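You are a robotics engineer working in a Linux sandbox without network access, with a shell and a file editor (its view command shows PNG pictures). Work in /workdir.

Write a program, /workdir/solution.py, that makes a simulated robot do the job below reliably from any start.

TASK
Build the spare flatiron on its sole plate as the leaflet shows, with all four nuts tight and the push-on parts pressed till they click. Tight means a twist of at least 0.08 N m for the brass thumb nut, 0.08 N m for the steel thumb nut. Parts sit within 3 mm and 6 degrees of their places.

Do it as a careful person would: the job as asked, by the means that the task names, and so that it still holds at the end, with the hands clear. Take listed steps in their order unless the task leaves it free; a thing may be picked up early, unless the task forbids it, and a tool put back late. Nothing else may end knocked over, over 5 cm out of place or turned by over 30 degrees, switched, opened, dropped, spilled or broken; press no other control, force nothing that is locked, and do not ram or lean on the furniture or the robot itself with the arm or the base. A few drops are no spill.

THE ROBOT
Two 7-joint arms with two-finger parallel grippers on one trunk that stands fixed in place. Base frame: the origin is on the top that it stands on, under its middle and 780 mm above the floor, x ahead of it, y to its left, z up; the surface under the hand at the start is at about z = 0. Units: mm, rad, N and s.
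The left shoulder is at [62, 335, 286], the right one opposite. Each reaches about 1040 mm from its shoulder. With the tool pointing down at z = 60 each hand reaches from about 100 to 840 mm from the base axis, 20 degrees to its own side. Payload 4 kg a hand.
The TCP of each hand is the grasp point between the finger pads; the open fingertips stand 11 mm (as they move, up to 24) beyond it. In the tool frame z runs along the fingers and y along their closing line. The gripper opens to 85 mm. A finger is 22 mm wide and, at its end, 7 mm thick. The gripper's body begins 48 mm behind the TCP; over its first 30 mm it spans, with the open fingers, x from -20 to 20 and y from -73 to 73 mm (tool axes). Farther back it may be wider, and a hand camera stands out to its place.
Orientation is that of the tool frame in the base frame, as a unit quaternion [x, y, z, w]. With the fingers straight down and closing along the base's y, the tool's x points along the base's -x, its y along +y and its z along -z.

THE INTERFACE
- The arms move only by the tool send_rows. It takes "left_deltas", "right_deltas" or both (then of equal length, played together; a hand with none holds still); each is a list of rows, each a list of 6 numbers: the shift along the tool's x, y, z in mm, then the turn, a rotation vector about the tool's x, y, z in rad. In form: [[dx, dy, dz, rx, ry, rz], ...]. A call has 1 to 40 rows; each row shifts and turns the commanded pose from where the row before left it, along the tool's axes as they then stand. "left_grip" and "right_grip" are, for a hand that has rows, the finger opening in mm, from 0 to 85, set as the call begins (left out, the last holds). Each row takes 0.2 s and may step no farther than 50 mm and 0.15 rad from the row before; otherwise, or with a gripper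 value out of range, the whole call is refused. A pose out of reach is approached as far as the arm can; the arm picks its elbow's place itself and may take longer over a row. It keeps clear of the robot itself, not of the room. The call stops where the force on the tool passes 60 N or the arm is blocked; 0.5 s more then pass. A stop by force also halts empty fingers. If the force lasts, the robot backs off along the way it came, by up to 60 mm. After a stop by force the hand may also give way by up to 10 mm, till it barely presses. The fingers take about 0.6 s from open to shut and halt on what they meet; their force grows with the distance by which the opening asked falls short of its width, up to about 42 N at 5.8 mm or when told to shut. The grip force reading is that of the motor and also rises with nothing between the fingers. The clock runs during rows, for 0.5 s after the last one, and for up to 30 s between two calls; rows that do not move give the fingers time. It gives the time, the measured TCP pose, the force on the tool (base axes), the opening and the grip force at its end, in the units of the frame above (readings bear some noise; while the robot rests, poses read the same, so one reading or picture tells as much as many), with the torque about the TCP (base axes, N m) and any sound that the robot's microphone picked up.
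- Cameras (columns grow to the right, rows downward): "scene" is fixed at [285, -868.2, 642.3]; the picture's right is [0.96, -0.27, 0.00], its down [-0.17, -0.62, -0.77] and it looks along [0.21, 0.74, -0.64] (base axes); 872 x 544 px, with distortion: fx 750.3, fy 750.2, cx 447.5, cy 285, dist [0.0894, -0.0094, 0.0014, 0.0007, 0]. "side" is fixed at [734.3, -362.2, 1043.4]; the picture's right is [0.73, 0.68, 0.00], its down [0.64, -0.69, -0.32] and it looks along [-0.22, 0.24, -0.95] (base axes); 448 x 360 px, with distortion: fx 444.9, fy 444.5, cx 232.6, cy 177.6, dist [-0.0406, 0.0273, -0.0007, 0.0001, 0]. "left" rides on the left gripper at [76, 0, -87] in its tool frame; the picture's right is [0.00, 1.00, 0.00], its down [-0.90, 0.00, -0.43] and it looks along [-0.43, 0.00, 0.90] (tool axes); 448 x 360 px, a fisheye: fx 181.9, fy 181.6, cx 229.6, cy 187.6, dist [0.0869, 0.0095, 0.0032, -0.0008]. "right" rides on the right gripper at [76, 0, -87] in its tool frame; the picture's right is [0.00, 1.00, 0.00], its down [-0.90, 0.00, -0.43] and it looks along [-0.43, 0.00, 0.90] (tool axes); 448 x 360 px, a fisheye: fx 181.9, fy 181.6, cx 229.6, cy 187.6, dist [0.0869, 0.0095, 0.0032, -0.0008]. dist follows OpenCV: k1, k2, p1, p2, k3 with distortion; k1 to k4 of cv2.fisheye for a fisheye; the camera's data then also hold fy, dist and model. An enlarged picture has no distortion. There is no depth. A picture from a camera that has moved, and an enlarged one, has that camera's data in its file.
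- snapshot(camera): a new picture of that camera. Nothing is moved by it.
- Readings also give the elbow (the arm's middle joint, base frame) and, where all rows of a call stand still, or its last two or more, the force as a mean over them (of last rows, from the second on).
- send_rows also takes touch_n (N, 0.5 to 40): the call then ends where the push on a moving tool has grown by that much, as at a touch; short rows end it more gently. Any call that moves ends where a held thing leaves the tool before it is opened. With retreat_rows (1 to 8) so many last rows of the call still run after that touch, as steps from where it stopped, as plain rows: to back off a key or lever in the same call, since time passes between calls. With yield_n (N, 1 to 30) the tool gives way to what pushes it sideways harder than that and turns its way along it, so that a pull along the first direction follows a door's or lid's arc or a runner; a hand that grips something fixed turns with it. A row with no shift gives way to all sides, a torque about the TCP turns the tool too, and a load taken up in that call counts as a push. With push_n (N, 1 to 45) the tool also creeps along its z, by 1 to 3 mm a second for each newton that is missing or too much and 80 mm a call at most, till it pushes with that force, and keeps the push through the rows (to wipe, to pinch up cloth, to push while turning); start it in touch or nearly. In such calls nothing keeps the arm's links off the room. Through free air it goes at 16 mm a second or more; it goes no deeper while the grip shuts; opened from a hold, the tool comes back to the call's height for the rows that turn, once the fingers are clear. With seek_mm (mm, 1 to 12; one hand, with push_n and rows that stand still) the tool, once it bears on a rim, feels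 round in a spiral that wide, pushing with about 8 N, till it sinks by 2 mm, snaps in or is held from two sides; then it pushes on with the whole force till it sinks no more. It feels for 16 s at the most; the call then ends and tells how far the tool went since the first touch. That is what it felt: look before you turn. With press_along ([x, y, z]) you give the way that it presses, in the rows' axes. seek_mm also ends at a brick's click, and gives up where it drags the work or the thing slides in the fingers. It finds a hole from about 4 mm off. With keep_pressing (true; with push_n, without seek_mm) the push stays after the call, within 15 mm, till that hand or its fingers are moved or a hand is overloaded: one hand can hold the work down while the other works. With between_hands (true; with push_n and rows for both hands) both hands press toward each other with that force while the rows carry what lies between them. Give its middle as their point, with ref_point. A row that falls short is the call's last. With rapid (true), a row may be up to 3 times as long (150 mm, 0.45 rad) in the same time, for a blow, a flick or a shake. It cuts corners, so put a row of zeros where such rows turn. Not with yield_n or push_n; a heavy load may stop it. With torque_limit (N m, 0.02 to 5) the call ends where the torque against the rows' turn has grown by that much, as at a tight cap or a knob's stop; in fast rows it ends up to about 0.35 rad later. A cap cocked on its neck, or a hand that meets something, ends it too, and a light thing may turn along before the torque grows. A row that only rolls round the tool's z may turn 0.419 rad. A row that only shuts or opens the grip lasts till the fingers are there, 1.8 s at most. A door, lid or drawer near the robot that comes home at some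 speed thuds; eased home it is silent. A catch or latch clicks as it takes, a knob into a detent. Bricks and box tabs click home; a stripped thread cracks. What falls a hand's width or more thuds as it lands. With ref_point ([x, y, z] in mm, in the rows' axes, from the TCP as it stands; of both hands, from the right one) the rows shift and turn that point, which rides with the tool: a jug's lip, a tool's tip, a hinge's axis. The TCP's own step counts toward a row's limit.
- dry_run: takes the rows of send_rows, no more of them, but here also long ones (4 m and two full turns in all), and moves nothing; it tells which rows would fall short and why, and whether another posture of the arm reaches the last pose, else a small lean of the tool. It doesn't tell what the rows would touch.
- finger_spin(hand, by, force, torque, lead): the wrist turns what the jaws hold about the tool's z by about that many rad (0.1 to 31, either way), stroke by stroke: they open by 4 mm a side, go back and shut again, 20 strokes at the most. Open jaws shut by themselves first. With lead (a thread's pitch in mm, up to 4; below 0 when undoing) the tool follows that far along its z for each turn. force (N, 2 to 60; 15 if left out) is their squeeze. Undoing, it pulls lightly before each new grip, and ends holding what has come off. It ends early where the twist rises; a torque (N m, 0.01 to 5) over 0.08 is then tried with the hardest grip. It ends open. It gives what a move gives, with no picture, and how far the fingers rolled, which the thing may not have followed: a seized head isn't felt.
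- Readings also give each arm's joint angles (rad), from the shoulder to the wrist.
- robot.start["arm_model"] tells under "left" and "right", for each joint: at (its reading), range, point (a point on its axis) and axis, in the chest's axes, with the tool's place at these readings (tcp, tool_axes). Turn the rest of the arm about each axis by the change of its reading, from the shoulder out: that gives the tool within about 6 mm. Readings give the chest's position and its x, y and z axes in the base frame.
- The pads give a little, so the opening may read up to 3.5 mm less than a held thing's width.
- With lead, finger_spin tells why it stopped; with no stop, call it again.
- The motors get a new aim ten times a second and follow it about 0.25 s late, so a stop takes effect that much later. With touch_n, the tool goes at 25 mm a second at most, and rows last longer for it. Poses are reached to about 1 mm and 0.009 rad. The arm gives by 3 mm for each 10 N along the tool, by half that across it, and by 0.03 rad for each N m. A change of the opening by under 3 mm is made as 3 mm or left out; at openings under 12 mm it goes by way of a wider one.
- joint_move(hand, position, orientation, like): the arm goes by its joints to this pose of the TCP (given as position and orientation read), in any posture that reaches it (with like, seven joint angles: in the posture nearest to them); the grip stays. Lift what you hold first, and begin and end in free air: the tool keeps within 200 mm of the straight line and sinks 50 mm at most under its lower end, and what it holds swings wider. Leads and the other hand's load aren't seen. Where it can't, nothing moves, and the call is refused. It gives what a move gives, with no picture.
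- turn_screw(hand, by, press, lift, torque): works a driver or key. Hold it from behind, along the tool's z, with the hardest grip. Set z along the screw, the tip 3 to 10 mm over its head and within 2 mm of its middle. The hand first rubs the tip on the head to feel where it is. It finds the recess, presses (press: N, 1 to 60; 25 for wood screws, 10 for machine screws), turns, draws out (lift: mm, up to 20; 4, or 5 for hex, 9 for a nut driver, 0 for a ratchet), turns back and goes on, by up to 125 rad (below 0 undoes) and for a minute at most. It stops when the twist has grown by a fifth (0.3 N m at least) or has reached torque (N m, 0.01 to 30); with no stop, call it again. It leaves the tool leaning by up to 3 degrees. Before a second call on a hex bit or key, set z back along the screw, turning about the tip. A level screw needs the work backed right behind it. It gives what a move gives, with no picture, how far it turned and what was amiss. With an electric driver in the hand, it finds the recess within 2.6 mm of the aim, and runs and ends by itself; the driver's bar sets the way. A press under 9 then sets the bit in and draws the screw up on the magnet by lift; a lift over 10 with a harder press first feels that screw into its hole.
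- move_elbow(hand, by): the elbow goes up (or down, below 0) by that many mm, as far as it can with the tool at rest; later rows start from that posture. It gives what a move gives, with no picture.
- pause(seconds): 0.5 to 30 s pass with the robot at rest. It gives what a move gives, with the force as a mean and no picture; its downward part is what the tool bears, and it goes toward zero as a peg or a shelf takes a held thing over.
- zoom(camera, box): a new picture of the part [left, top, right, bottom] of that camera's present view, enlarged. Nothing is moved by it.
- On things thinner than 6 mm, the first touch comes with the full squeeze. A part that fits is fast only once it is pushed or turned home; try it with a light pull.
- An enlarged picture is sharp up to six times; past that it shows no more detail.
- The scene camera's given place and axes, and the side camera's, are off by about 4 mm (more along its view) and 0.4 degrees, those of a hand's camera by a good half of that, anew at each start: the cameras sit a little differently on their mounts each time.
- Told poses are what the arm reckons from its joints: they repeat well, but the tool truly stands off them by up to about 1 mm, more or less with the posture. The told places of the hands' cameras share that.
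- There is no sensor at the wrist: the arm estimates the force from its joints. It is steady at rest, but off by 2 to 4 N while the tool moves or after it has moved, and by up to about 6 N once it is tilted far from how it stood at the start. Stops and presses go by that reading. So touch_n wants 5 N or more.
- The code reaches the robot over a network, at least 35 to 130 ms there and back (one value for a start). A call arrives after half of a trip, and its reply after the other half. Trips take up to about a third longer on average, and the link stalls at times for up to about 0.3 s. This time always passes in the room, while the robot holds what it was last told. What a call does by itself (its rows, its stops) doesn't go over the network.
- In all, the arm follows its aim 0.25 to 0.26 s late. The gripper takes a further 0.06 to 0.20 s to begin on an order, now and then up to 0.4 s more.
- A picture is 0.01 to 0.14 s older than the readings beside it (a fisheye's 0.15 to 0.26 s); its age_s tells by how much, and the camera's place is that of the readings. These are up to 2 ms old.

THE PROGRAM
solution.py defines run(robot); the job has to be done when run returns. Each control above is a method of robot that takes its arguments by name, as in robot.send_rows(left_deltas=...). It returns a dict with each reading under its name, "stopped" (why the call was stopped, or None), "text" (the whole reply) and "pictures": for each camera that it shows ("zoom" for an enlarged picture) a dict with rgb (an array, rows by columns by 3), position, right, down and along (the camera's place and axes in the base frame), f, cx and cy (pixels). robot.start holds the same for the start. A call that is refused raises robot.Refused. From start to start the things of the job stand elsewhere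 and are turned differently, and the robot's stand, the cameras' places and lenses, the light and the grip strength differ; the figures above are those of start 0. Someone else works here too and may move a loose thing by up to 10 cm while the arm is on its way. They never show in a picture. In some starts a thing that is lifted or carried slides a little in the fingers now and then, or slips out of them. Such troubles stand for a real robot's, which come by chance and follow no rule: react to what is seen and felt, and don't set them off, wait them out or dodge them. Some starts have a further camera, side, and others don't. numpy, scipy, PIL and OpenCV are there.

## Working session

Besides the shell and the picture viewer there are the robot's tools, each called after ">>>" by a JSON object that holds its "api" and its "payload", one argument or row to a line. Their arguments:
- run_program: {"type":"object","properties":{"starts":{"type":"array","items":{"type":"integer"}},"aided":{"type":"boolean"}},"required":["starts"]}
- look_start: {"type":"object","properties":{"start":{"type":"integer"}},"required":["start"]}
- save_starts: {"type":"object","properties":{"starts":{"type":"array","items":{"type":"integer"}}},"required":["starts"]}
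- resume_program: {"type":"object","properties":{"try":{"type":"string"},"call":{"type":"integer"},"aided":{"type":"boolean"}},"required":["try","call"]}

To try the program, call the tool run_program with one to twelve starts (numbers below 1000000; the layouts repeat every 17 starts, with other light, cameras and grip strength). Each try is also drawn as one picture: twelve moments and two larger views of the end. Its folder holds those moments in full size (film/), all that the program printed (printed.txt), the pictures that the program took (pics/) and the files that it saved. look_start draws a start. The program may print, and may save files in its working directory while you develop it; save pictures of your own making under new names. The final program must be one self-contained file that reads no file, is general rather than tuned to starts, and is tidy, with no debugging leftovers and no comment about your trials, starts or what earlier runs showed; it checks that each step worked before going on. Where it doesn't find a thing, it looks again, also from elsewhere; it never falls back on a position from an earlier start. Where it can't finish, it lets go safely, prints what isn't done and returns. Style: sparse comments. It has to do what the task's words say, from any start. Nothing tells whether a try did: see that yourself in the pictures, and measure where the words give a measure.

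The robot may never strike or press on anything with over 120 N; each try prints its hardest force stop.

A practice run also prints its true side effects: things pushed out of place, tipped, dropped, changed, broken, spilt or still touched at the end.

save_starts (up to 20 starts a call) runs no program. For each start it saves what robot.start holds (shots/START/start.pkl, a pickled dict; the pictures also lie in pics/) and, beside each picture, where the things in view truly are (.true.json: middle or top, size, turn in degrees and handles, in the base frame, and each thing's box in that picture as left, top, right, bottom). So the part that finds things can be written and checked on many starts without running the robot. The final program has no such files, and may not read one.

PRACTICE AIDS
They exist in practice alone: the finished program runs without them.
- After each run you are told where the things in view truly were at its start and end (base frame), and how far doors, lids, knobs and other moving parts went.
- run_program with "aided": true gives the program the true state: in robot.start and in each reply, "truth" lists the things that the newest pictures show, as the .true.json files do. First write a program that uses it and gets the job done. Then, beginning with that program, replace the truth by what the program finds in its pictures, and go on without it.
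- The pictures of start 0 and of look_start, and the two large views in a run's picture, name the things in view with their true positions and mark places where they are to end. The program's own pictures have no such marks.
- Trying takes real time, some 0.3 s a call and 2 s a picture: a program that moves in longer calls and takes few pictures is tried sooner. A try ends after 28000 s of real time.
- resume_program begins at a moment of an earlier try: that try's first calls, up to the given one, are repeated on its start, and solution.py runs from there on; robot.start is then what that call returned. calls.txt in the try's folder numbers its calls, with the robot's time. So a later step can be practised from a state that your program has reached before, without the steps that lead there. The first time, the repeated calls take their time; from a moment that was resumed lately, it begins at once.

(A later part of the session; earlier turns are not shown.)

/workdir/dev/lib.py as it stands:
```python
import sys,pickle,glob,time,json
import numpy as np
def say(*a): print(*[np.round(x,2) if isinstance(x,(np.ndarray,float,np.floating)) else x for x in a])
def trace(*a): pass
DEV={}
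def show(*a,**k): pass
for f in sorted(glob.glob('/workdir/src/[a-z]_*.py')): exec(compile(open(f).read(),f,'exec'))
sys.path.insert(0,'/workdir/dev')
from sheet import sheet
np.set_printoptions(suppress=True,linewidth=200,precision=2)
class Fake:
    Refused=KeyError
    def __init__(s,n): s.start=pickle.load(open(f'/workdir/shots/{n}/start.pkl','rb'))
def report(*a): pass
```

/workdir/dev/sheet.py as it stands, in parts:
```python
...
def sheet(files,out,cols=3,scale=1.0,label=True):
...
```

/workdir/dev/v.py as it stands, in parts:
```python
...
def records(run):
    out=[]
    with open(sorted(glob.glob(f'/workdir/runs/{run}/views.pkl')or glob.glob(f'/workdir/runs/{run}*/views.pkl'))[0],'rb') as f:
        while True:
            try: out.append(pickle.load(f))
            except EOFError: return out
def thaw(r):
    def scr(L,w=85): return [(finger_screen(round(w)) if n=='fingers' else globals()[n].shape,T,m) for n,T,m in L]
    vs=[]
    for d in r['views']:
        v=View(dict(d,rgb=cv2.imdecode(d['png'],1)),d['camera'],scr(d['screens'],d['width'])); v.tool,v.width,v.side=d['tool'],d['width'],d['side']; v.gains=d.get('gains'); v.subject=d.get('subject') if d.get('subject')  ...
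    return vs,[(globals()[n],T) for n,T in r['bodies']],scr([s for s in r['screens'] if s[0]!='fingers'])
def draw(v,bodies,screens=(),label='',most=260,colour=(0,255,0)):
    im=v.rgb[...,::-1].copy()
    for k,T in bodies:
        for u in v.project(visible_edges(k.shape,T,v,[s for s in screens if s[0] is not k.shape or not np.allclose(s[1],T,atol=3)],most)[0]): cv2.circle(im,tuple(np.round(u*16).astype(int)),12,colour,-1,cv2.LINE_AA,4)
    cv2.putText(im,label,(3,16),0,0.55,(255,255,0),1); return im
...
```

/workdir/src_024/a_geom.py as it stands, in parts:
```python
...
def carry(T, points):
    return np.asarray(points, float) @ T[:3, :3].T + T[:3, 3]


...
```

```bash
cd /workdir && sed -n 205,282p src/h_job.py; grep -n "" runs/024_start45/log.txt | sed -n '/handle/,$p' | grep -n -i "1[12][0-9][0-9] " | sed -n 1,200p | cut -c1-220 | tail -75
```

```text
        room = np.min([b.shape.distance(carry(inv(b.pose), places)) for b in walls], 0)
        room -= 99 * (carry(inv(world.board.pose), places)[:, 1] < -BOARD_HALF[1] - 18)
        top, options = corners[corners[:, 2] > corners[:, 2].max() - 0.5].mean(0), []
        for k, flip, lean in product(np.argsort(-room)[:7], (0, np.pi), (0, 0.25, -0.25, 0.5, -0.5)):
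            R = turn(ways[k], lean) @ downward(HEADINGS[k] + flip)
            edge = R @ [0, -PAD_THICK * np.sign(R[2, 1].round(3)), tip(0)]
            stroke = np.array([pose(R, top - edge + d * ways[k]) for d in (-6, 9, 24)])
            if world.clearance(stroke, gripper_balls(0, 0), [body]).min() > 1.5:
                eases = [(world.postures(arm, stroke)[1].min(), arm) for arm in self.rig.arms]
                options += [(room[k] + 2 * ease - 2 * abs(lean), arm, stroke) for ease, arm in eases if ease > 0]
        merit, arm, (start, _, end) = max(options, key=lambda o: o[0], default=(-1, None, [None] * 3))
        if merit < 0:
            raise Trouble('there is no way to grasp it')
        self.take_over(arm)
        self.travel(arm, lifted(start, 40), grip=0, still=3)
        self.go(arm, lifted(start, 8), step=10, still=2)
        arm.move(lifted(start, -3), step=1.5, touch_n=5)
        end = lifted(end, arm.pose[2, 3] - start[2, 3] - 0.7)
        say('drag', (arm.pose - start)[:3, 3], (end - start)[:3, 3], arm.reading('contact_force'))  #dev
        arm.move(end, step=2.5, still=2, loaded=True)
        self.go(arm, lifted(end, 30), step=8)
        body.pose, body.sure, body.handled = moved(body.pose, (end - start)[:3, 3] * [0.5, 0.5, 0]), False, True

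    def realign(self):
        """Looks whether the iron still stands where it did; if not, all is looked over anew."""
        top = [self.sole, *(b for b in self.built.values() if b.kind in (ELEMENT, PLATE, COVER, DECK))][-1]
        views, fits = self.stereo(top.middle, 140, 230), []
        for k, T in enumerate((top.pose, slid(top, views))):
            screens = [(b.shape, T @ inv(top.pose) @ b.pose, 0.3) for b in self.iron if b is not top]
            T = fit(top.shape, T, views, (4, 3, 2, 1.5, 1, 1), [3, 3, 0.3, 1e-4, 1e-4, 0.03], screens=screens)
            fits.append((support(top.shape, T, views, screens) - 0.1 * k, T))
        score, T = max(fits, key=lambda f: f[0])
        distance, twist = apart(T, top.pose)
        say('realign', top.kind.name, [round(f[0], 2) for f in fits], distance, twist)  #dev
        show('realign', views, [(top, T)])  #dev
        if score > 0.3 and distance + 100 * twist > 3:
            self.displace(self.iron, T @ inv(top.pose))
        if score < 0.3 or distance + 100 * twist > 6:
            self.survey()

    def recover(self, body):
        """Gets the hand empty and clear, and looks afresh at the iron and round where the part was last."""
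        arm = self.active or self.rig.arms[0]
        arm.move(grip=None if self.held else arm.width + 8, still=5)
        if self.held and not self.holding():
            body.pose, self.held = arm.pose @ inv(self.held.inner), None
            body.pose[2, 3] -= body.middle[2] - self.world.floors[1] - 15
        arm.move(lifted(arm.aim, np.clip(260 - arm.aim[2, 3], 0, 60)), step=10, touch_n=20)
        if self.held:
            self.set_aside()
        self.realign()
        if body and body not in self.iron:
            self.forget([body])
            self.look_round(body.middle, body.kind, [body])

    # Seating

    def sight_pins(self, pins, hover, screens):
        """Two poses near the hover from which the pins show past the fingers and the held part."""
        grasp = self.held
        arm, body, width = grasp.arm, grasp.body, grasp.hold.width
        out = 28 + 0.65 * (body.kind.size[1] if body.kind.large else width)
        offsets = [(x, y, z) for x in (0, -out) for y in (0, out, -out) for z in (0, -20, -45)]
        places = self.vantage(arm, hover, offsets, width)
        if not len(places):
            raise Trouble('there is no room to look at its pins')
        marks = (pins[:, None] + np.vstack([ring(circle(6, 6), z) for z in (5, 0, -3)])).reshape(-1, 3)
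        seen = []
        for T in places:
            lens = View(arm.lens, T @ arm.mount, [(finger_screen(round(width)), T, 1.5), (body.shape, T @ inv(grasp.inner), 1.5)])
            seen.append(np.mean(lens.shows(marks, screens) & (unit(marks - lens.eye) @ lens.camera[:3, 2] > 0.55)))
        rays = (places @ arm.mount)[:, :3, 3] - pins.mean(0)
        merit = 4 * np.array(seen) - np.linalg.norm(rays, axis=1) / 150 - np.linalg.norm((places - hover)[:, :3, 3], axis=1) / 150
        pairs = merit + merit[:, None] + 4 * np.minimum(np.arccos(np.clip(unit(rays) @ unit(rays).T, -1, 1)), 0.55)
        pair = list(np.unravel_index(pairs.argmax(), pairs.shape))
        say('sight', [(inv(hover) @ T)[:3, 3].round() for T in places[pair]], np.array(seen)[pair], np.degrees(angle(*rays[pair])), len(places))  #dev
        return sorted(places[pair], key=lambda T: apart(T, arm.aim)[0])

307:312:[1106 2000s]   held [-0.45  0.03  0.21] [-0.04 -0.44  0.02] 0.8 35.6
308:313:[1106 2000s]    views #80 held knob
309:314:[1108 2003s] touch [0.11 0.41 7.73] [-1.2 -1.1  2.4]
310:315:[1109 2004s] touch [0.61 0.75 7.43] [ 0.6 -0.3  0.6]
311:316:[1110 2005s] sight [array([ 0., 51., -0.]), array([  0., -51.,  -0.])] [1. 1.] 38.36 18
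312:317:[1116 2010s] pins [-0.   -0.05 -0.34] [0. 0. 0.] 0.35 2
313:318:[1116 2010s]    views #81 pins knob
314:319:[1119 2012s]   held [-0.05 -0.    0.07] [-0.03 -0.08  0.01] 0.8 35.6
315:320:[1119 2012s]   held [-0.19  0.01  0.24] [-0.03 -0.25  0.01] 0.8 35.6
316:321:[1119 2012s]    views #82 held knob
317:322:[1121 2015s] touch [0.24 0.32 7.81] [1.1 0.8 0. ]
318:323:[1122 2016s] touch [0.74 0.52 7.91] [-0.5  1.1  3. ]
319:324:[1123 2017s] TROUBLE knob it does not go over its pins
320:325:[1129 2029s]   held [ 0.02  0.02 -0.05] [-0.05  0.03  0.02] 0.77 35.6
321:326:[1129 2029s]   held [ 0.56 -0.04 -1.21] [-0.04  3.81  0.01] 0.7 35.6
322:327:[1129 2029s]    views #83 held knob
323:328:[1131 2032s] put down [ 0.1  -0.62  0.16] [0.2 0.8 3.1]
324:329:[1145 2048s] realign deck [0.9, 0.8] 0.87 0.01
325:330:[1145 2048s]    views #84 realign
326:331:[1154 2061s] review 2  knob:82/t0 | leads cpu 268
327:332:[1154 2061s]    views #85 review
328:333:[1163 2074s] close 2  knob:78/t0 | leads cpu 271
329:334:[1163 2074s]    views #86 close
330:335:[1163 2074s]   end knob 0.89 0.11
331:336:[1163 2074s]   end knob 0.95 0.0
332:337:[1169 2081s] measure knob [ 0.19 -0.09  0.44] [-0. -0.  0.] [np.float64(0.85)] 0.0
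333:338:[1169 2081s]    views #87 pick knob
334:339:[1169 2081s] plan True right w 36 tool [ 0. -0. -1.] tips 2.0 merit 5.74 lean 0.01 goal [-0.29 -0.96  0.   -0.   -0.   -1.  ]
335:340:[1174 2088s] grip 35.6 45.6 [-0.5 -1.3  0.2] [-0.15  0.14  0.42]
336:341:[1174 2088s] sight [array([-0., 51.,  0.]), array([  0., -51.,  -0.])] [1. 1.] 38.23 18
337:342:[1181 2098s] pins [-0.38  1.05 -0.45] [ 0. -0. -0.] 0.38 2
338:343:[1181 2098s]    views #88 pins knob
339:344:[1184 2101s]   held [ 0.13  0.03 -0.27] [-0.05 -0.74 -0.01] 0.81 35.6
340:345:[1184 2101s]   held [ 0.41  0.04 -0.62] [-0.06 -0.46 -0.01] 0.81 35.6
341:346:[1184 2101s]    views #89 held knob
342:347:[1186 2104s] touch [0.56 0.85 2.16] [1.2 0.7 0.8]
343:348:[1187 2105s]   press 8 [-0.7  0.6  3.6] [-0.51 -0.37 -2.64] [-0.1  0.  -0.2] 35.6 tips [-0.05  0.09 -0.2 ]
344:349:[1188 2107s]   press 16 [-0.9 -0.5 10.5] [-1.37 -0.93 -6.73] [-0.2  0.1 -0.5] 35.6 tips [-0.08  0.25 -0.5 ]
345:350:[1189 2109s]   press 24 [-0.4 -0.5 22.1] [ -2.89  -2.25 -14.16] [ 0.3 -0.2 -0.6] 35.6 tips [ 0.4   0.05 -0.6 ]
346:351:[1198 2117s] inspect [0.59 1.22 2.87] [0.32 0.01 0.41] 0.86
347:352:[1198 2117s]    views #90 inspect knob
348:353:[1202 2123s] top [ 0.29 -0.43 -0.43] False 0.0
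349:354:[1203 2124s]   press 12 [-0.9 -2.   6.5] [-0.77 -0.56 -3.96] [-0.3  0.3 -0.4] 0.0 tips [-0.25  0.4  -0.4 ]
350:355:[1204 2126s]   press 22 [-0.3 -1.  14.4] [-1.7  -1.89 -9.07] [ 0.3  0.1 -0.6] 0.0 tips [ 0.46  0.28 -0.6 ]
351:356:[1205 2128s]   press 32 [ 0.3 -0.9 24.4] [ -3.67  -3.39 -17.07] [ 0.2  0.4 -1. ] 0.0 tips [ 0.51  0.7  -1.  ]
352:357:[1206 2131s]    reply send_rows {'right_deltas': '8 rows'} |  | heard: snap
353:358:[1206 2131s]   press 40 [-0.5 -1.9 36.8] [ -5.59  -5.21 -25.07] [ 0.5 -0.4 -2.3] 0.0 tips [ 0.93 -0.01 -2.29]
354:359:[1214 2138s] inspect [1.15 2.3  0.66] [1.03 0.02 0.35] 0.8
355:360:[1214 2138s]    views #91 inspect knob
356:361:[1214 2138s] ===== handle real 5180 cpu 274
357:362:[1225 2149s] measure handle [ 0.38  0.64 -0.26] [-0.   0.  -0.1] [np.float64(0.82), np.float64(0.77)] 91.43
358:363:[1225 2149s]    views #92 pick handle
359:364:[1225 2149s] plan False right w 20 tool [ 0.25  0.3  -0.92] tips 44.0 merit 7.28 lean 91.43 goal [ 0.45 -0.8  -0.39 -0.22  0.33 -0.92]
360:365:[1230 2157s] grip 20.0 45.7 [ 0.5  2.1 -0.3] [ 0.1  -0.01 -0.42]
361:366:[1232 2161s]    reply send_rows {'right_deltas': '29 rows'} | stopped in row 13 (right hand): the held thing left the tool; the commanded pose is now th | 
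362:367:[1232 2161s] TROUBLE handle the part left the fingers
363:368:[1243 2175s] realign deck [0.77, 0.67] 0.69 0.01
364:369:[1243 2175s]    views #93 realign
365:370:[1255 2190s] review 2  handle:82/t88 | leads cpu 286
366:371:[1255 2190s]    views #94 review
367:372:[1263 2204s] measure handle [-0.06  0.14  0.33] [-0.2  -0.73  0.09] [np.float64(0.83), np.float64(0.73)] 87.0
368:373:[1263 2204s]    views #95 pick handle
369:374:[1263 2204s] plan False right w 20 tool [ 0.05 -0.01 -1.  ] tips 44.0 merit 7.28 lean 91.43 goal [-0.49  0.86  0.17 -0.11  0.14 -0.98]
370:375:[1268 2212s] grip 20.0 45.9 [ 0.5 -1.2  2.6] [-0.16 -0.16  0.39]
371:376:[1270 2218s]    reply send_rows {'right_deltas': '23 rows'} |  | heard: thud, thud
372:377:[1272 2218s]   held [ 0.29 -0.05  0.28] [ 0.06 -0.16 -0.17] 0.78 20.0
373:378:[1272 2218s]   held [ 0.28 -0.06  0.4 ] [ 0.12 -0.15 -0.16] 0.78 20.0
374:379:[1272 2218s]    views #96 held handle
375:380:[1274 2221s] put down [0.21 0.31 1.26] [-0.2  3.5  2.3]
376:381:[1285 2237s] review 2  handle:81/t91 | leads cpu 297
377:382:[1285 2237s]    views #97 review
378:383:[1293 2247s] measure handle [ 0.48 -0.03  0.8 ] [0.   0.   0.06] [np.float64(0.77), np.float64(0.68)] 91.43
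379:384:[1293 2247s]    views #98 pick handle
380:385:[1293 2247s] plan False right w 26.4 tool [-0.54 -0.32 -0.78] tips 0.9 merit 5.46 lean 0.0 goal [-0.3   0.53  0.79 -0.4   0.69 -0.61]
381:386:[1298 2255s] grip 26.8 45.7 [0.4 1.7 0. ] [0.14 0.7  0.27]
```

```bash
cd /workdir && cat src/e_plan.py
```

```text
PITCHES = rad(np.array([0, 12, -12, 23, -23, 33, -33, 39, -39, 45, -45, 51, -51, 56, -56]))
HEADINGS = rad(np.arange(0, 360, 15))
SLACK, GAP = 10, 1.0


def lifted(T, height):
    return moved(T, (0, 0, height))


def backed(T, distance):
    return T @ shift(0, 0, -distance)


def between(A, B, long_way, step):
    """Poses from A to B, two to a row, with the hand's lean and heading changing evenly."""
    leans = [swing(-Z, T[:3, 2]) for T in (A, B)]
    a, b = (heading(S.T @ T[:3, 0]) for S, T in zip(leans, (A, B)))
    d = wrap(b - a)
    d -= long_way * np.copysign(2 * np.pi, d)
    u, v = map(rotvec, leans)
    n = int(max(np.linalg.norm((B - A)[:3, 3]) / step, (abs(d) + np.linalg.norm(v - u)) / 0.135)) + 1
    return np.array([pose(turn(u + t * (v - u)) @ downward(a + t * d), (A + t * (B - A))[:3, 3])
                     for t in np.linspace(0, 1, 2 * n + 1)])


def arch(heights):
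    """The lowest concave line over these heights."""
    out, k = np.array(heights, float), np.arange(len(heights))
    for i in k:
        for j in k[i + 2:]:
            out[i:j] = np.maximum(out[i:j], np.interp(k[i:j], [i, j], [heights[i], heights[j]]))
    return out


def leaning(kind, R, way):
    """Which way is up, in the part's axes, as a hand that points this way lets it go to end turned to R.

    A small part that is stood up, or a nut that is laid down, may still lean toward a slanted hand: it drops level by itself.
    """
    most = np.arctan2(kind.size[:2].min(), kind.size[2]) / 2
    most = most * (not kind.large) if R[2, 2] > 0.9 else (np.pi / 4 - most) * (kind.fit == 'screw' and R[2, 2] > -0.5)
    return turn(unit(np.cross(way, R[2])), np.clip(angle(-way, R[2]) - 0.5, 0, most)) @ R[2]


class Grasp:
    def __init__(self, body, hold, T, merit):
        self.body, self.hold, self.merit = body, hold, merit
        self.inner = inv(body.pose) @ T
        self.opening = min(hold.width + SLACK, 85)
        self.arm = self.goal = None

    @property
    def spin(self):
        """The turn about a round part's axis that makes like grasps on it the same."""
        if self.body.kind.turns:
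            return np.eye(4)
        way = self.inner[:3, 2]
        return pose(turn(Z, -heading(way if np.hypot(*way[:2]) > 0.02 else self.inner[:3, 1])))

    @property
    def pose(self):
        return self.body.pose @ self.inner

    @property
    def tips(self):
        """The corners of the fingertips, in the part's frame."""
        width = self.hold.width
        return carry(self.inner, [(x, y * width / 2, tip(width)) for x in (PAD_HALF, -PAD_HALF) for y in (1, -1)])


class World:
    """The board, all that is known to stand on or round it, and the ways between."""

    def __init__(self, arms, T):
        self.arms, self.board, self.bodies, self.shunned = arms, Body(BOARD, T), [], []
        hx, hy = BOARD_HALF + [5, 10]
        behind = Shape(500).loft([ring(oblong(260, 150, 1, 1) + [0, hy + 175], -9),
                                  ring(oblong(260, 90, 1, 1) + [0, hy + 235], 310)])
        behind.prism(oblong(150, hy + 200, 1, 1) + [hx + 220, 200], -9, 110)
        behind.prism(oblong(200, 150, 1, 1) + [hx - 50, hy + 220], -9, 110)
        self.behind = Body(Kind('surroundings', behind, []), T)
        post = Kind('arm base', Shape(500).lathe([(58, 0), (58, 340)], n=12), [])
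        self.posts = [Body(post, shift(*arm.shoulder[:2], 0)) for arm in arms]

    @property
    def floors(self):
        """The heights of the table, the board and the rests on it."""
        return self.board.pose[2, 3] + np.array([-BOARD_THICKNESS, 0, SOLE_THICKNESS])

    def floor(self, points, margin=1.2):
        local = carry(inv(self.board.pose), points)
        top = self.board.pose[2, 3]
        return np.where((np.abs(local[..., :2]) < BOARD_HALF + margin).all(-1), top, top - BOARD_THICKNESS)

    def clearance(self, poses, balls, skip=(), cap=8.0, bodies=None):
        """For each pose, how far the balls that ride with it stay from everything."""
        points = carry_all(poses, balls[:, :3]) if balls.ndim == 2 else balls[..., :3]
        radii = np.broadcast_to(balls[..., 3], points.shape[:2])
        gaps = np.full(radii.shape, float(cap))
        for body in [self.board, self.behind, *self.posts, *self.bodies] if bodies is None else bodies:
            if body in skip:
                continue
            if body is self.board:
                gaps = np.minimum(gaps, points[..., 2] - radii - body.pose[2, 3] + BOARD_THICKNESS)
            corners = carry(body.pose, body.shape.corners)
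            near = points[..., 2] - radii < corners[:, 2].max() + cap
            for k in (0, 1):
                near &= (points[..., k] + radii > corners[:, k].min() - cap) & (points[..., k] - radii < corners[:, k].max() + cap)
            if near.any():
                gaps[near] = np.minimum(gaps[near], body.shape.distance(carry(inv(body.pose), points[near])) - radii[near])
        return gaps.min(1)

    def postures(self, arm, poses):
        """The best joint angles for each pose, and their merit (below 0: none will do)."""
        q, room, elbow, wrist = arm.solve(poses)
        merit = np.minimum(room, 0.55) + 0.45 - 0.22 * np.abs(np.tile(SWIVELS, 2)) - 0.12 * (q[..., 5] < 0)
        merit -= np.maximum(0, 0.3 - np.abs(q[..., 5]))
        good = room > 0.09
        links = [wrist[good] + t * (elbow - wrist)[good] for t in (0.2, 0.45, 0.7, 1)] + [(elbow[good] + arm.shoulder) / 2]
        balls = np.concatenate([np.stack(links, 1), np.full((good.sum(), 5, 1), 65.0)], -1)
        good[good] = (self.clearance(None, balls, bodies=[self.behind]) > 0) & (balls[..., 2].min(1) > 170)
        merit = np.where(good, np.maximum(merit, 0.01), -1)
        i, k = np.arange(len(poses)), merit.argmax(1)
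        return q[i, k], merit[i, k], elbow[i, k]

    def shunning(self, arm, poses, reach):
        """For each pose, the penalty for being like ones that were tried before."""
        penalty = np.zeros(len(poses))
        for other, T, weight in self.shunned:
            alike = (np.linalg.norm((poses - T)[:, :3, 3], axis=1) < reach) & (np.sum(poses[:, :3, :3] * T[:3, :3], (1, 2)) > 2.75)
            penalty += weight * alike * (other is arm)
        return penalty

    def perch(self, arm, T):
        """T, shifted level toward or from the shoulder as far as it takes to be well within reach."""
        inward = unit((arm.shoulder - T[:3, 3]) * [1, 1, 0])
        poses = np.array([moved(T, d * inward) for d in (0, 40, -40, 80, -80, 120, -120, 170, -170, 220)])
        return poses[np.minimum(self.postures(arm, poses)[1], 0.6).argmax()]

    def route(self, arm, goal, balls, skip, step):
        """Paths from the hand to the goal, as low as is safe, the likelier first."""
        def smooth(path):
            q, room = (v[:, :3] if now[5] > 0 else v[:, 3:] for v in arm.solve(path, SWIVELS[3:6])[:2])
            rolls = np.r_[now[6], q[:, 1, 6]]
            return np.abs(np.diff(rolls)).max() < 1.2 and room.max(1).min() > 0.05

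        now = arm.reading('joint angles')
        short, long = (between(arm.aim, goal, long_way, step) for long_way in (0, 1))
        for path in [long, short] if smooth(long) and not smooth(short) else [short]:
            raises, lows = np.r_[0:100:10, 100:260:25], (carry_all(path, balls[:, :3])[..., 2] - balls[:, 3]).min(1)
            tight = np.stack([(lows + h < self.floors[1] + 26) | (self.clearance(shift(0, 0, h) @ path, balls, skip, 15) < 14)
                              for h in raises], 1)
            need = np.where(tight, np.r_[raises[1:], raises[-1]], 0).max(1)
            need = np.maximum(need, np.maximum(np.r_[need[1:], 0], np.r_[0, need[:-1]]))
            over = [lifted(T, h) for T, h in zip(path, arch(need))][::2]
            yield over[:1] * (3 if need[0] else 0) + over[1:] + ([over[-1], over[-1], goal] if need[-1] else [])

    def grasps(self, body, wanted, shallow):
        """Ways to pinch the body. For the way the hand points, wanted(hold, way) gives the way that will be up
        when it is let go (both in the part's axes), or None; shallow weighs against fingertips below the part then."""
        R, found = body.pose[:3, :3], []
        for hold in body.kind.holds:
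            if hold.line is None:
                level = unit(np.cross(Z, R[:, 2]) if abs(R[2, 2]) < 0.999 else np.cross(R[:, 2], X))
                lines = [turn(R[:, 2], a) @ level for a in HEADINGS]
            else:
                lines = [R @ hold.line, -R @ hold.line]
            for line in lines:
                if abs(line[2]) > 0.55:
                    continue
                down = unit(line * line[2] - Z)
                ways = [turn(line, a) @ down for a in PITCHES]
                if abs(line @ R[:, 2]) < 0.01 and body.tilt < 0.7:
                    ways = [-R[:, 2]] + [w for w in ways if angle(w, -R[:, 2]) > 0.05]
                for way in ways:
                    up = wanted(hold, way @ R)
                    if up is not None:
                        found += self.pad_places(body, hold, np.c_[np.cross(line, way), line, way], up, shallow)
        return found

    def pad_places(self, body, hold, R, up, shallow):
        """For a hand turned to R, the best depth at each offset along the pads' width."""
        middle = carry(body.pose, hold.middle)
        x, _, z = ((carry(body.pose, hold.patch) - middle) @ R).T
        s, e = np.meshgrid(np.arange(-12, 12.1, 2), np.arange(-2, 14.1, 0.5), indexing='ij')
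        inside = (np.abs(x - s[..., None]) < PAD_HALF - 0.4) & (z < e[..., None] - 0.2)
        n = np.maximum(inside.sum(-1), 1)
        mx, mz = inside @ x / n, inside @ z / n
        cover = np.sqrt(12 * np.maximum(inside @ (x * x + z * z) / n - mx * mx - mz * mz, 0))
        bite = np.minimum(e - mz, PAD_HALF - np.abs(mx - s))
        ends = [(a, side * (hold.width / 2 + b), 0) for a in (-PAD_HALF, 0, PAD_HALF) for side in (1, -1)
                for b in (0, SLACK / 2, SLACK / 2 + PAD_THICK)]
        ends += [(a, side * (hold.width / 2 + SLACK / 2 + 13.7), -5.8) for a in (-7.7, 7.7) for side in (1, -1)]
        ends = middle + (np.stack([s, 0 * s, e], -1)[..., None, :] + ends) @ R.T
        sink = (body.shape.corners @ up).min() - (carry(inv(body.pose), ends) @ up).min(-1)
        good = (ends[..., 2] - self.floor(ends) > GAP).all(-1) & (cover > 3.5) & (bite > 1.1)
        merit = np.minimum(cover, 16) / 4 + np.minimum(bite, 5) / 1.5 - np.abs(s) / 15 - e / 50
        merit = np.where(good, merit - shallow * np.maximum(sink + GAP, 0), -99)
        return [Grasp(body, hold, pose(R, middle + R @ [s[i, j], 0, e[i, j] - tip(hold.width)]), merit[i, j])
                for i, j in enumerate(merit.argmax(1)) if merit[i, j] > 0]

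    def rate(self, arm, poses, grasp, skip=(), lift=0.0):
        """The merit of standing at each pose with the fingers parted (-99: not possible)."""
        merit = self.postures(arm, poses)[1]
        good = merit > 0
        above = np.array([lifted(T, lift) if lift else backed(T, 45) for T in poses[good]]).reshape(-1, 4, 4)
        merit[good] = np.minimum(merit[good], self.postures(arm, above)[1])
        good = merit > 0
        poses, width, free = poses[good], grasp.hold.width, np.zeros(len(poses))
        balls = gripper_balls(grasp.opening, width)
        gaps = [self.clearance(poses, gripper_balls(width, width), [self.board, grasp.body], 5),
                self.clearance(poses, balls[balls[:, 3] > 5], bodies=[self.board]) - 2]
        for back in (0, 4, 10, 20, 35):
            gaps.append(self.clearance(backed(poses, back), balls, [self.board, *skip], 5))
            gaps.append(np.where(self.clearance(backed(poses, back), balls, bodies=[self.board]) > 0.5, 5, 0))
        free[good] = np.min(gaps, 0)
        return np.where(good & (free > 0.6), 4 * merit + 2 * np.sqrt(np.maximum(free, 0)), -99)

    def best_goal(self, arm, grasp, goals, lift):
        """The merit of the best pose among goals(grasp), and that pose."""
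        places, bonus = goals(grasp)
        merits = self.rate(arm, places @ grasp.inner, grasp, [grasp.body], lift) + bonus
        return merits.max(), places[merits.argmax()]

    def choose(self, grasps, goals, active, lift):
        """The best of the grasps, with an arm and a goal; goals(grasp) gives poses of the part and their bonus."""
        options = []
        for arm in self.arms:
            for hold in dict.fromkeys(g.hold for g in grasps):
                same = [g for g in grasps if g.hold is hold]
                poses = np.array([g.pose for g in same])
                for g, T, merit in zip(same, poses, self.rate(arm, poses, same[0]) - self.shunning(arm, poses, 25)):
                    if merit > -50:
                        ease = (arm is active) * (1.2 - 0.35 * apart(arm.aim, T)[1]) - 1.2 * angle(T[:3, 2], -Z)
                        ease += 2.5 * (arm is self.arms[0])
                        options.append((g.merit + merit + ease, arm, g))
        best, seen = (-50, None), {}
        for merit, arm, g in sorted(options, key=lambda o: -o[0]):
            if merit + 8.5 < best[0] or len(seen) > 200:
                break
            key = arm.side, ((g.spin @ g.inner).round(2) + 0.0).tobytes()
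            if key not in seen:
                worth, goal = self.best_goal(arm, g, goals, lift)
                seen[key] = worth, goal @ inv(g.spin)
            if merit + seen[key][0] > best[0]:
                best = merit + seen[key][0], (g, arm, seen[key][1] @ g.spin)
        if best[1] is None:
            return None
        g, g.arm, g.goal = best[1]
        return g
```

```bash
cd /workdir && export OMP_NUM_THREADS=1 OPENBLAS_NUM_THREADS=1; python3 dev/v.py 024_start45 4 0.62 "[92,94,95,97]"; sed -n 1,14p runs/024_start45/log.txt | cut -c1-330; grep -n "cap" runs/024_start45/log.txt | cut -c1-250 | head -20; ls runs/024_start45 runs/024_start45/film; tail -32 runs/024_start45/printed.txt | cut -c1-200
```

```text
12
[0 0s] board 0.85 [500. -48.   9.] 45.0
[9 6s] calibration right [1.35 1.62 0.57] [ 0.01 -0.05 -0.06] 0.94
[18 14s] calibration left [-2.71 -1.23  1.63] [-0.14 -0.01  0.05] 0.89
[18 14s] ===== element real 25 cpu 2
[104 175s] survey [502.54 -50.65   7.74] 44.93 0.71 0.71 [0.94 0.88 0.84]
[104 175s] review 16  heating_element:88/t0 deck:84/t0 pressure_plate:84/t0 handle:81/t91 cover:70/t0 lamp_cap:83/t90 thermostat:78/t0 brass_nut:81/t0 terminal_block:77/t0 brass_nut:77/t0 knob:70/t160 fuse:71/t0 steel_nut:72/t0 spacer:71/t180 cord_sleeve:71/t96 spindle:70/t90 bulb:65/t90 steel_nut:61/t0 brass_nut:59/t180!FAR126 
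[104 175s]    views #0 review
[117 220s] measure heating element [-0.39  0.63  0.97] [ 0.   -0.    0.02] [np.float64(0.9)] 0.0
[117 220s]    views #1 pick heating element
[117 220s] plan True left w 56 tool [ 0.  0. -1.] tips 1.0 merit 5.31 lean 0.01 goal [-0.71 -0.71  0.   -0.   -0.   -1.  ]
[122 226s] grip 56.0 45.7 [ 2.  -0.6 -1.4] [ 0.4  -0.12 -0.36]
[122 226s] sight [array([-64.,  64., -20.]), array([-64., -64., -45.])] [0.97 1.  ] 44.52 18
[130 234s] pins [-0.35  1.27  1.17] [0.   0.   0.03] 0.85 4
[130 234s]    views #2 pins heating element
6:[104 175s] review 16  heating_element:88/t0 deck:84/t0 pressure_plate:84/t0 handle:81/t91 cover:70/t0 lamp_cap:83/t90 thermostat:78/t0 brass_nut:81/t0 terminal_block:77/t0 brass_nut:77/t0 knob:70/t160 fuse:71/t0 steel_nut:72/t0 spacer:71/t180 cord_
116:[493 924s] close 2  thermostat:86/t0 | leads spindle:65 fuse:59 steel:54 bulb:53 cap:50 block:51 cpu 187
456:[1473 2481s] ===== cap real 5855 cpu 322
472:[1965 3301s] FAILED cap Traceback (most recent call last):
480:<run_path>.Hopeless: no lamp cap is to be seen
runs/024_start45:
calls.txt
film
film.png
log.txt
pics
printed.txt
solution.py
state_0018_element.pkl
state_0146_plate.pkl
state_0183_left_brass_nut.pkl
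state_0310_right_brass_nut.pkl
state_0434_spacer.pkl
state_0481_thermostat.pkl
state_0560_spindle.pkl
state_0623_block.pkl
state_0670_fuse.pkl
state_0718_cover.pkl
state_0763_deck.pkl
state_0800_front_steel_nut.pkl
state_0925_rear_steel_nut.pkl
state_1040_knob.pkl
state_1214_handle.pkl
state_1359_bulb.pkl
state_1422_sleeve.pkl
state_1473_cap.pkl
trace.txt
views.pkl

runs/024_start45/film:
00_0s.png
01_74s.png
02_173s.png
03_308s.png
04_475s.png
05_724s.png
06_1198s.png
07_1472s.png
08_1812s.png
09_2243s.png
10_2767s.png
11_3317s.png
FAILED cap Hopeless('no lamp cap is to be seen')
17 built []
```

View /workdir/pics/s.png

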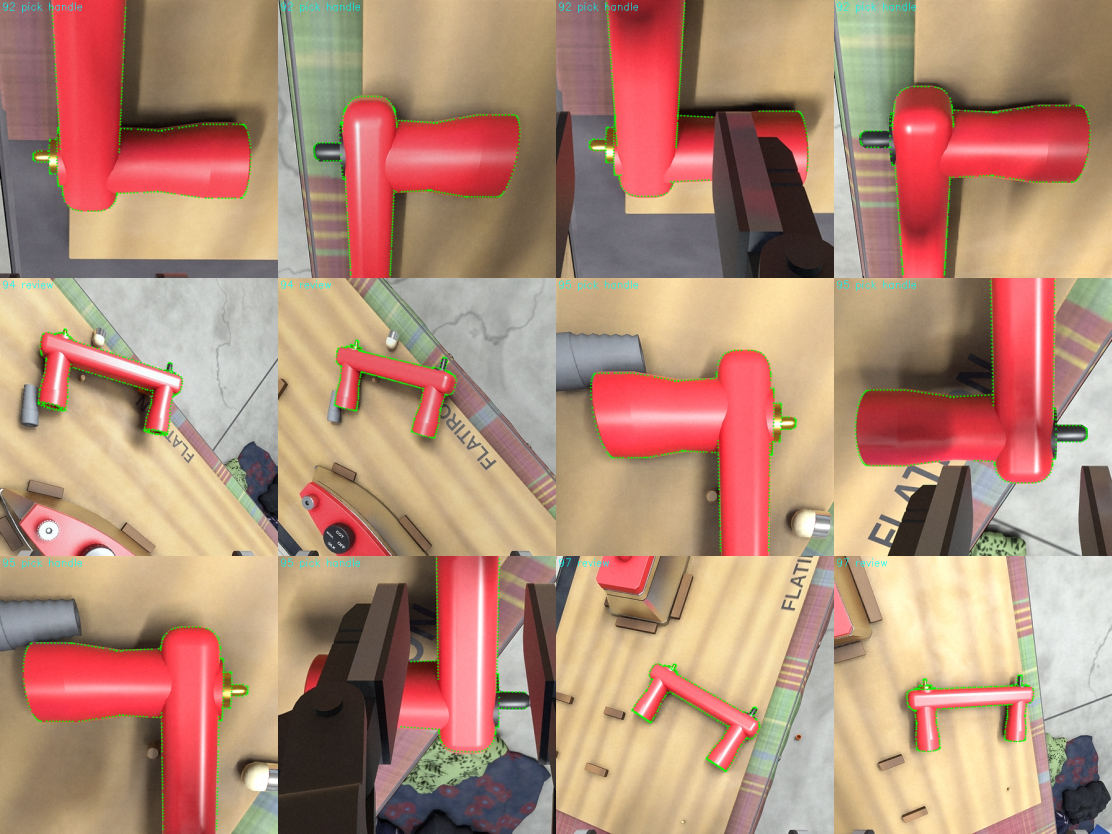

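```bash
cd /workdir && export OMP_NUM_THREADS=1 OPENBLAS_NUM_THREADS=1; cat > /tmp/t.py <<'EOF'
import sys; sys.argv=['x']
exec(open('/workdir/dev/v.py').read())
R=records('024_start45')
for i in (0,92,94,95,96,97):
    for n,T in R[i]['bodies']:
        if n in('CAP','HANDLE','BULB','SLEEVE'): print(i,n,T[:3,3].round(1),T[:3,2].round(2),T[:3,0].round(2), carry(T,globals()[n].middle))
vs,b,s=thaw(R[94])
cap=[(globals()[n],T) for n,T in R[0]['bodies'] if n=='CAP']
ims=[draw(v,cap,(),'94') for v in vs]
vs,b,s=thaw(R[95]); ims+=[draw(v,cap,(),'95') for v in vs[:4]]
sheet(ims,'/workdir/pics/s.png',3,0.9)
EOF
python3 /tmp/t.py; grep -n "^\[\?12[23][0-9]\b" runs/024_start45/trace.txt | cut -c1-260 | head -30
```

```text
0 HANDLE [740.1  44.2  22. ] [ 0.73 -0.68 -0.02] [0.68 0.73 0.  ] [767.78  18.28  21.08]
0 CAP [ 653.2 -132.8   17.5] [ 0.26  0.96 -0.  ] [ 0.07 -0.02 -1.  ] [ 656.39 -121.17   17.53]
0 SLEEVE [613.7  14.1  17.2] [ 0.98 -0.17 -0.1 ] [-0.11 -0.03 -0.99] [632.18  10.97  15.33]
0 BULB [710.  -70.4  13.8] [-0.92  0.39  0.  ] [-0.   -0.01 -1.  ] [702.28 -67.17  13.79]
92 HANDLE [740.5  44.8  21.8] [ 0.73 -0.68 -0.02] [ 0.68  0.73 -0.  ] [768.15  18.92  20.82]
94 HANDLE [616.1 -64.4  31.4] [ 0.97 -0.25  0.04] [ 0.26  0.95 -0.17] [652.67 -74.03  32.89]
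95 HANDLE [616.  -64.3  31.2] [ 0.97 -0.25  0.05] [ 0.26  0.95 -0.17] [652.61 -73.9   33.22]
96 HANDLE [  0.4 -54.1  21.5] [0. 1. 0.] [ 0.99 -0.    0.17] [  0.47 -16.15  21.54]
97 HANDLE [ 391.8 -265.3   21.7] [ 0.87  0.5  -0.02] [-0.5   0.87  0.  ] [ 424.64 -246.35   20.8 ]
1220:1220 2146.6 real 5192 cpu 275 zoom {'camera': 'right', 'box': [201, 126, 284, 208]} -> None None None None None None {}
1221:1221 2146.6 real 5192 cpu 275 zoom {'camera': 'right', 'box': [194, 18, 302, 126]} -> None None None None None None {}
1222:1222 2146.6 real 5193 cpu 275 dry_run {'right_deltas': '1 rows'} -> None None None None None None {'every row is in reach': ''}
1223:1223 2148.8 real 5194 cpu 275 send_rows {'right_deltas': '5 rows', 'right_grip': 30.0} -> None [760.2, -15.7, 90.3] [1.4, 1.4, 0.5] 29.6 [0.332, 1.065, -0.024, 0.88, -0.237, 0.86, -2.541] [409.8, -215.9, 489.8] {}
1224:1224 2148.8 real 5195 cpu 275 zoom {'camera': 'right', 'box': [203, 176, 280, 252]} -> None None None None None None {}
1225:1225 2148.8 real 5196 cpu 275 zoom {'camera': 'right', 'box': [190, 86, 306, 201]} -> None None None None None None {}
1226:1226 2148.8 real 5202 cpu 278 dry_run {'right_deltas': '1 rows'} -> None None None None None None {'every row is in reach': ''}
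1227:1227 2153.3 real 5203 cpu 278 send_rows {'right_deltas': '2 rows', 'right_grip': 30.0} -> None [760.7, -15.0, 89.9] [1.1, 0.7, 0.8] 29.6 [0.332, 1.068, -0.023, 0.874, -0.237, 0.862, -2.543] [409.9, -215.1, 488.9] {}
1228:1228 2154.3 real 5204 cpu 278 send_rows {'right_deltas': '2 rows'} -> None [768.0, -6.0, 63.3] [0.6, -0.2, 0.4] 29.6 [0.344, 1.127, -0.017, 0.829, -0.243, 0.848, -2.545] [420.1, -207.1, 466.0] {}
1229:1229 2156.0 real 5206 cpu 278 send_rows {'right_deltas': '5 rows', 'touch_n': 8} -> None [774.3, 1.5, 40.3] [-0.4, 0.2, 1.5] 29.6 [0.353, 1.183, -0.012, 0.782, -0.248, 0.84, -2.548] [427.0, -201.0, 445.2] {}
1230:1230 2157.2 real 5210 cpu 278 send_rows {'right_deltas': '1 rows', 'right_grip': 0.0} -> None [774.3, 1.2, 40.7] [0.5, 2.1, -0.3] 20.0 [0.349, 1.187, -0.016, 0.77, -0.25, 0.853, -2.548] [427.9, -201.9, 442.9] {}
1231:1231 2157.2 real 5211 cpu 278 dry_run {'right_deltas': '14 rows'} -> None None None None None None {'every row is in reach': ''}
1232:1232 2160.6 real 5219 cpu 278 send_rows {'right_deltas': '29 rows'} -> stopped in row 13 (right hand): the held thing left the tool; the commanded pose is now the measured one [617.7, -114.7, 81.1] [3.4, 1.3, -1.3] 0.0 [0.058, 0.86, -0.274, 1.391, -0.143,
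1233:1233 2162.3 real 5221 cpu 278 send_rows {'right_deltas': '5 rows'} -> None [618.1, -114.6, 81.2] [3.0, 0.6, -1.0] 0.0 [0.058, 0.86, -0.272, 1.388, -0.145, 0.81, -1.861] [378.1, -316.9, 560.9] {}
1234:1234 2165.3 real 5226 cpu 278 send_rows {'right_deltas': '6 rows', 'touch_n': 20} -> None [617.3, -114.7, 141.6] [0.9, 1.6, -0.9] 0.0 [0.065, 0.773, -0.262, 1.339, -0.155, 0.939, -1.887] [353.0, -317.0, 588.0] {}
1235:1235 2165.3 real 5226 cpu 278 dry_run {'right_deltas': '5 rows'} -> None None None None None None {'every row is in reach': ''}
1236:1236 2167.8 real 5229 cpu 278 send_rows {'right_deltas': '8 rows', 'right_grip': 85.0} -> None [472.8, -135.6, 265.2] [1.6, 3.0, -0.6] 84.8 [-0.305, 0.389, -0.524, 1.731, -0.417, 1.004, -1.529] [208.2, -382.9, 676.0] {}
1237:1237 2167.8 real 5229 cpu 278 zoom {'camera': 'right', 'box': [150, 60, 308, 218]} -> None None None None None None {}
1238:1238 2167.8 real 5230 cpu 278 dry_run {'right_deltas': '1 rows'} -> None None None None None None {'every row is in reach': ''}
1239:1239 2168.9 real 5230 cpu 278 send_rows {'right_deltas': '1 rows', 'right_grip': 85.0} -> None [472.9, -135.7, 265.0] [1.6, 3.0, -0.7] 84.8 [-0.305, 0.391, -0.524, 1.731, -0.417, 1.004, -1.531] [208.2, -382.9, 676.0] {}
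```

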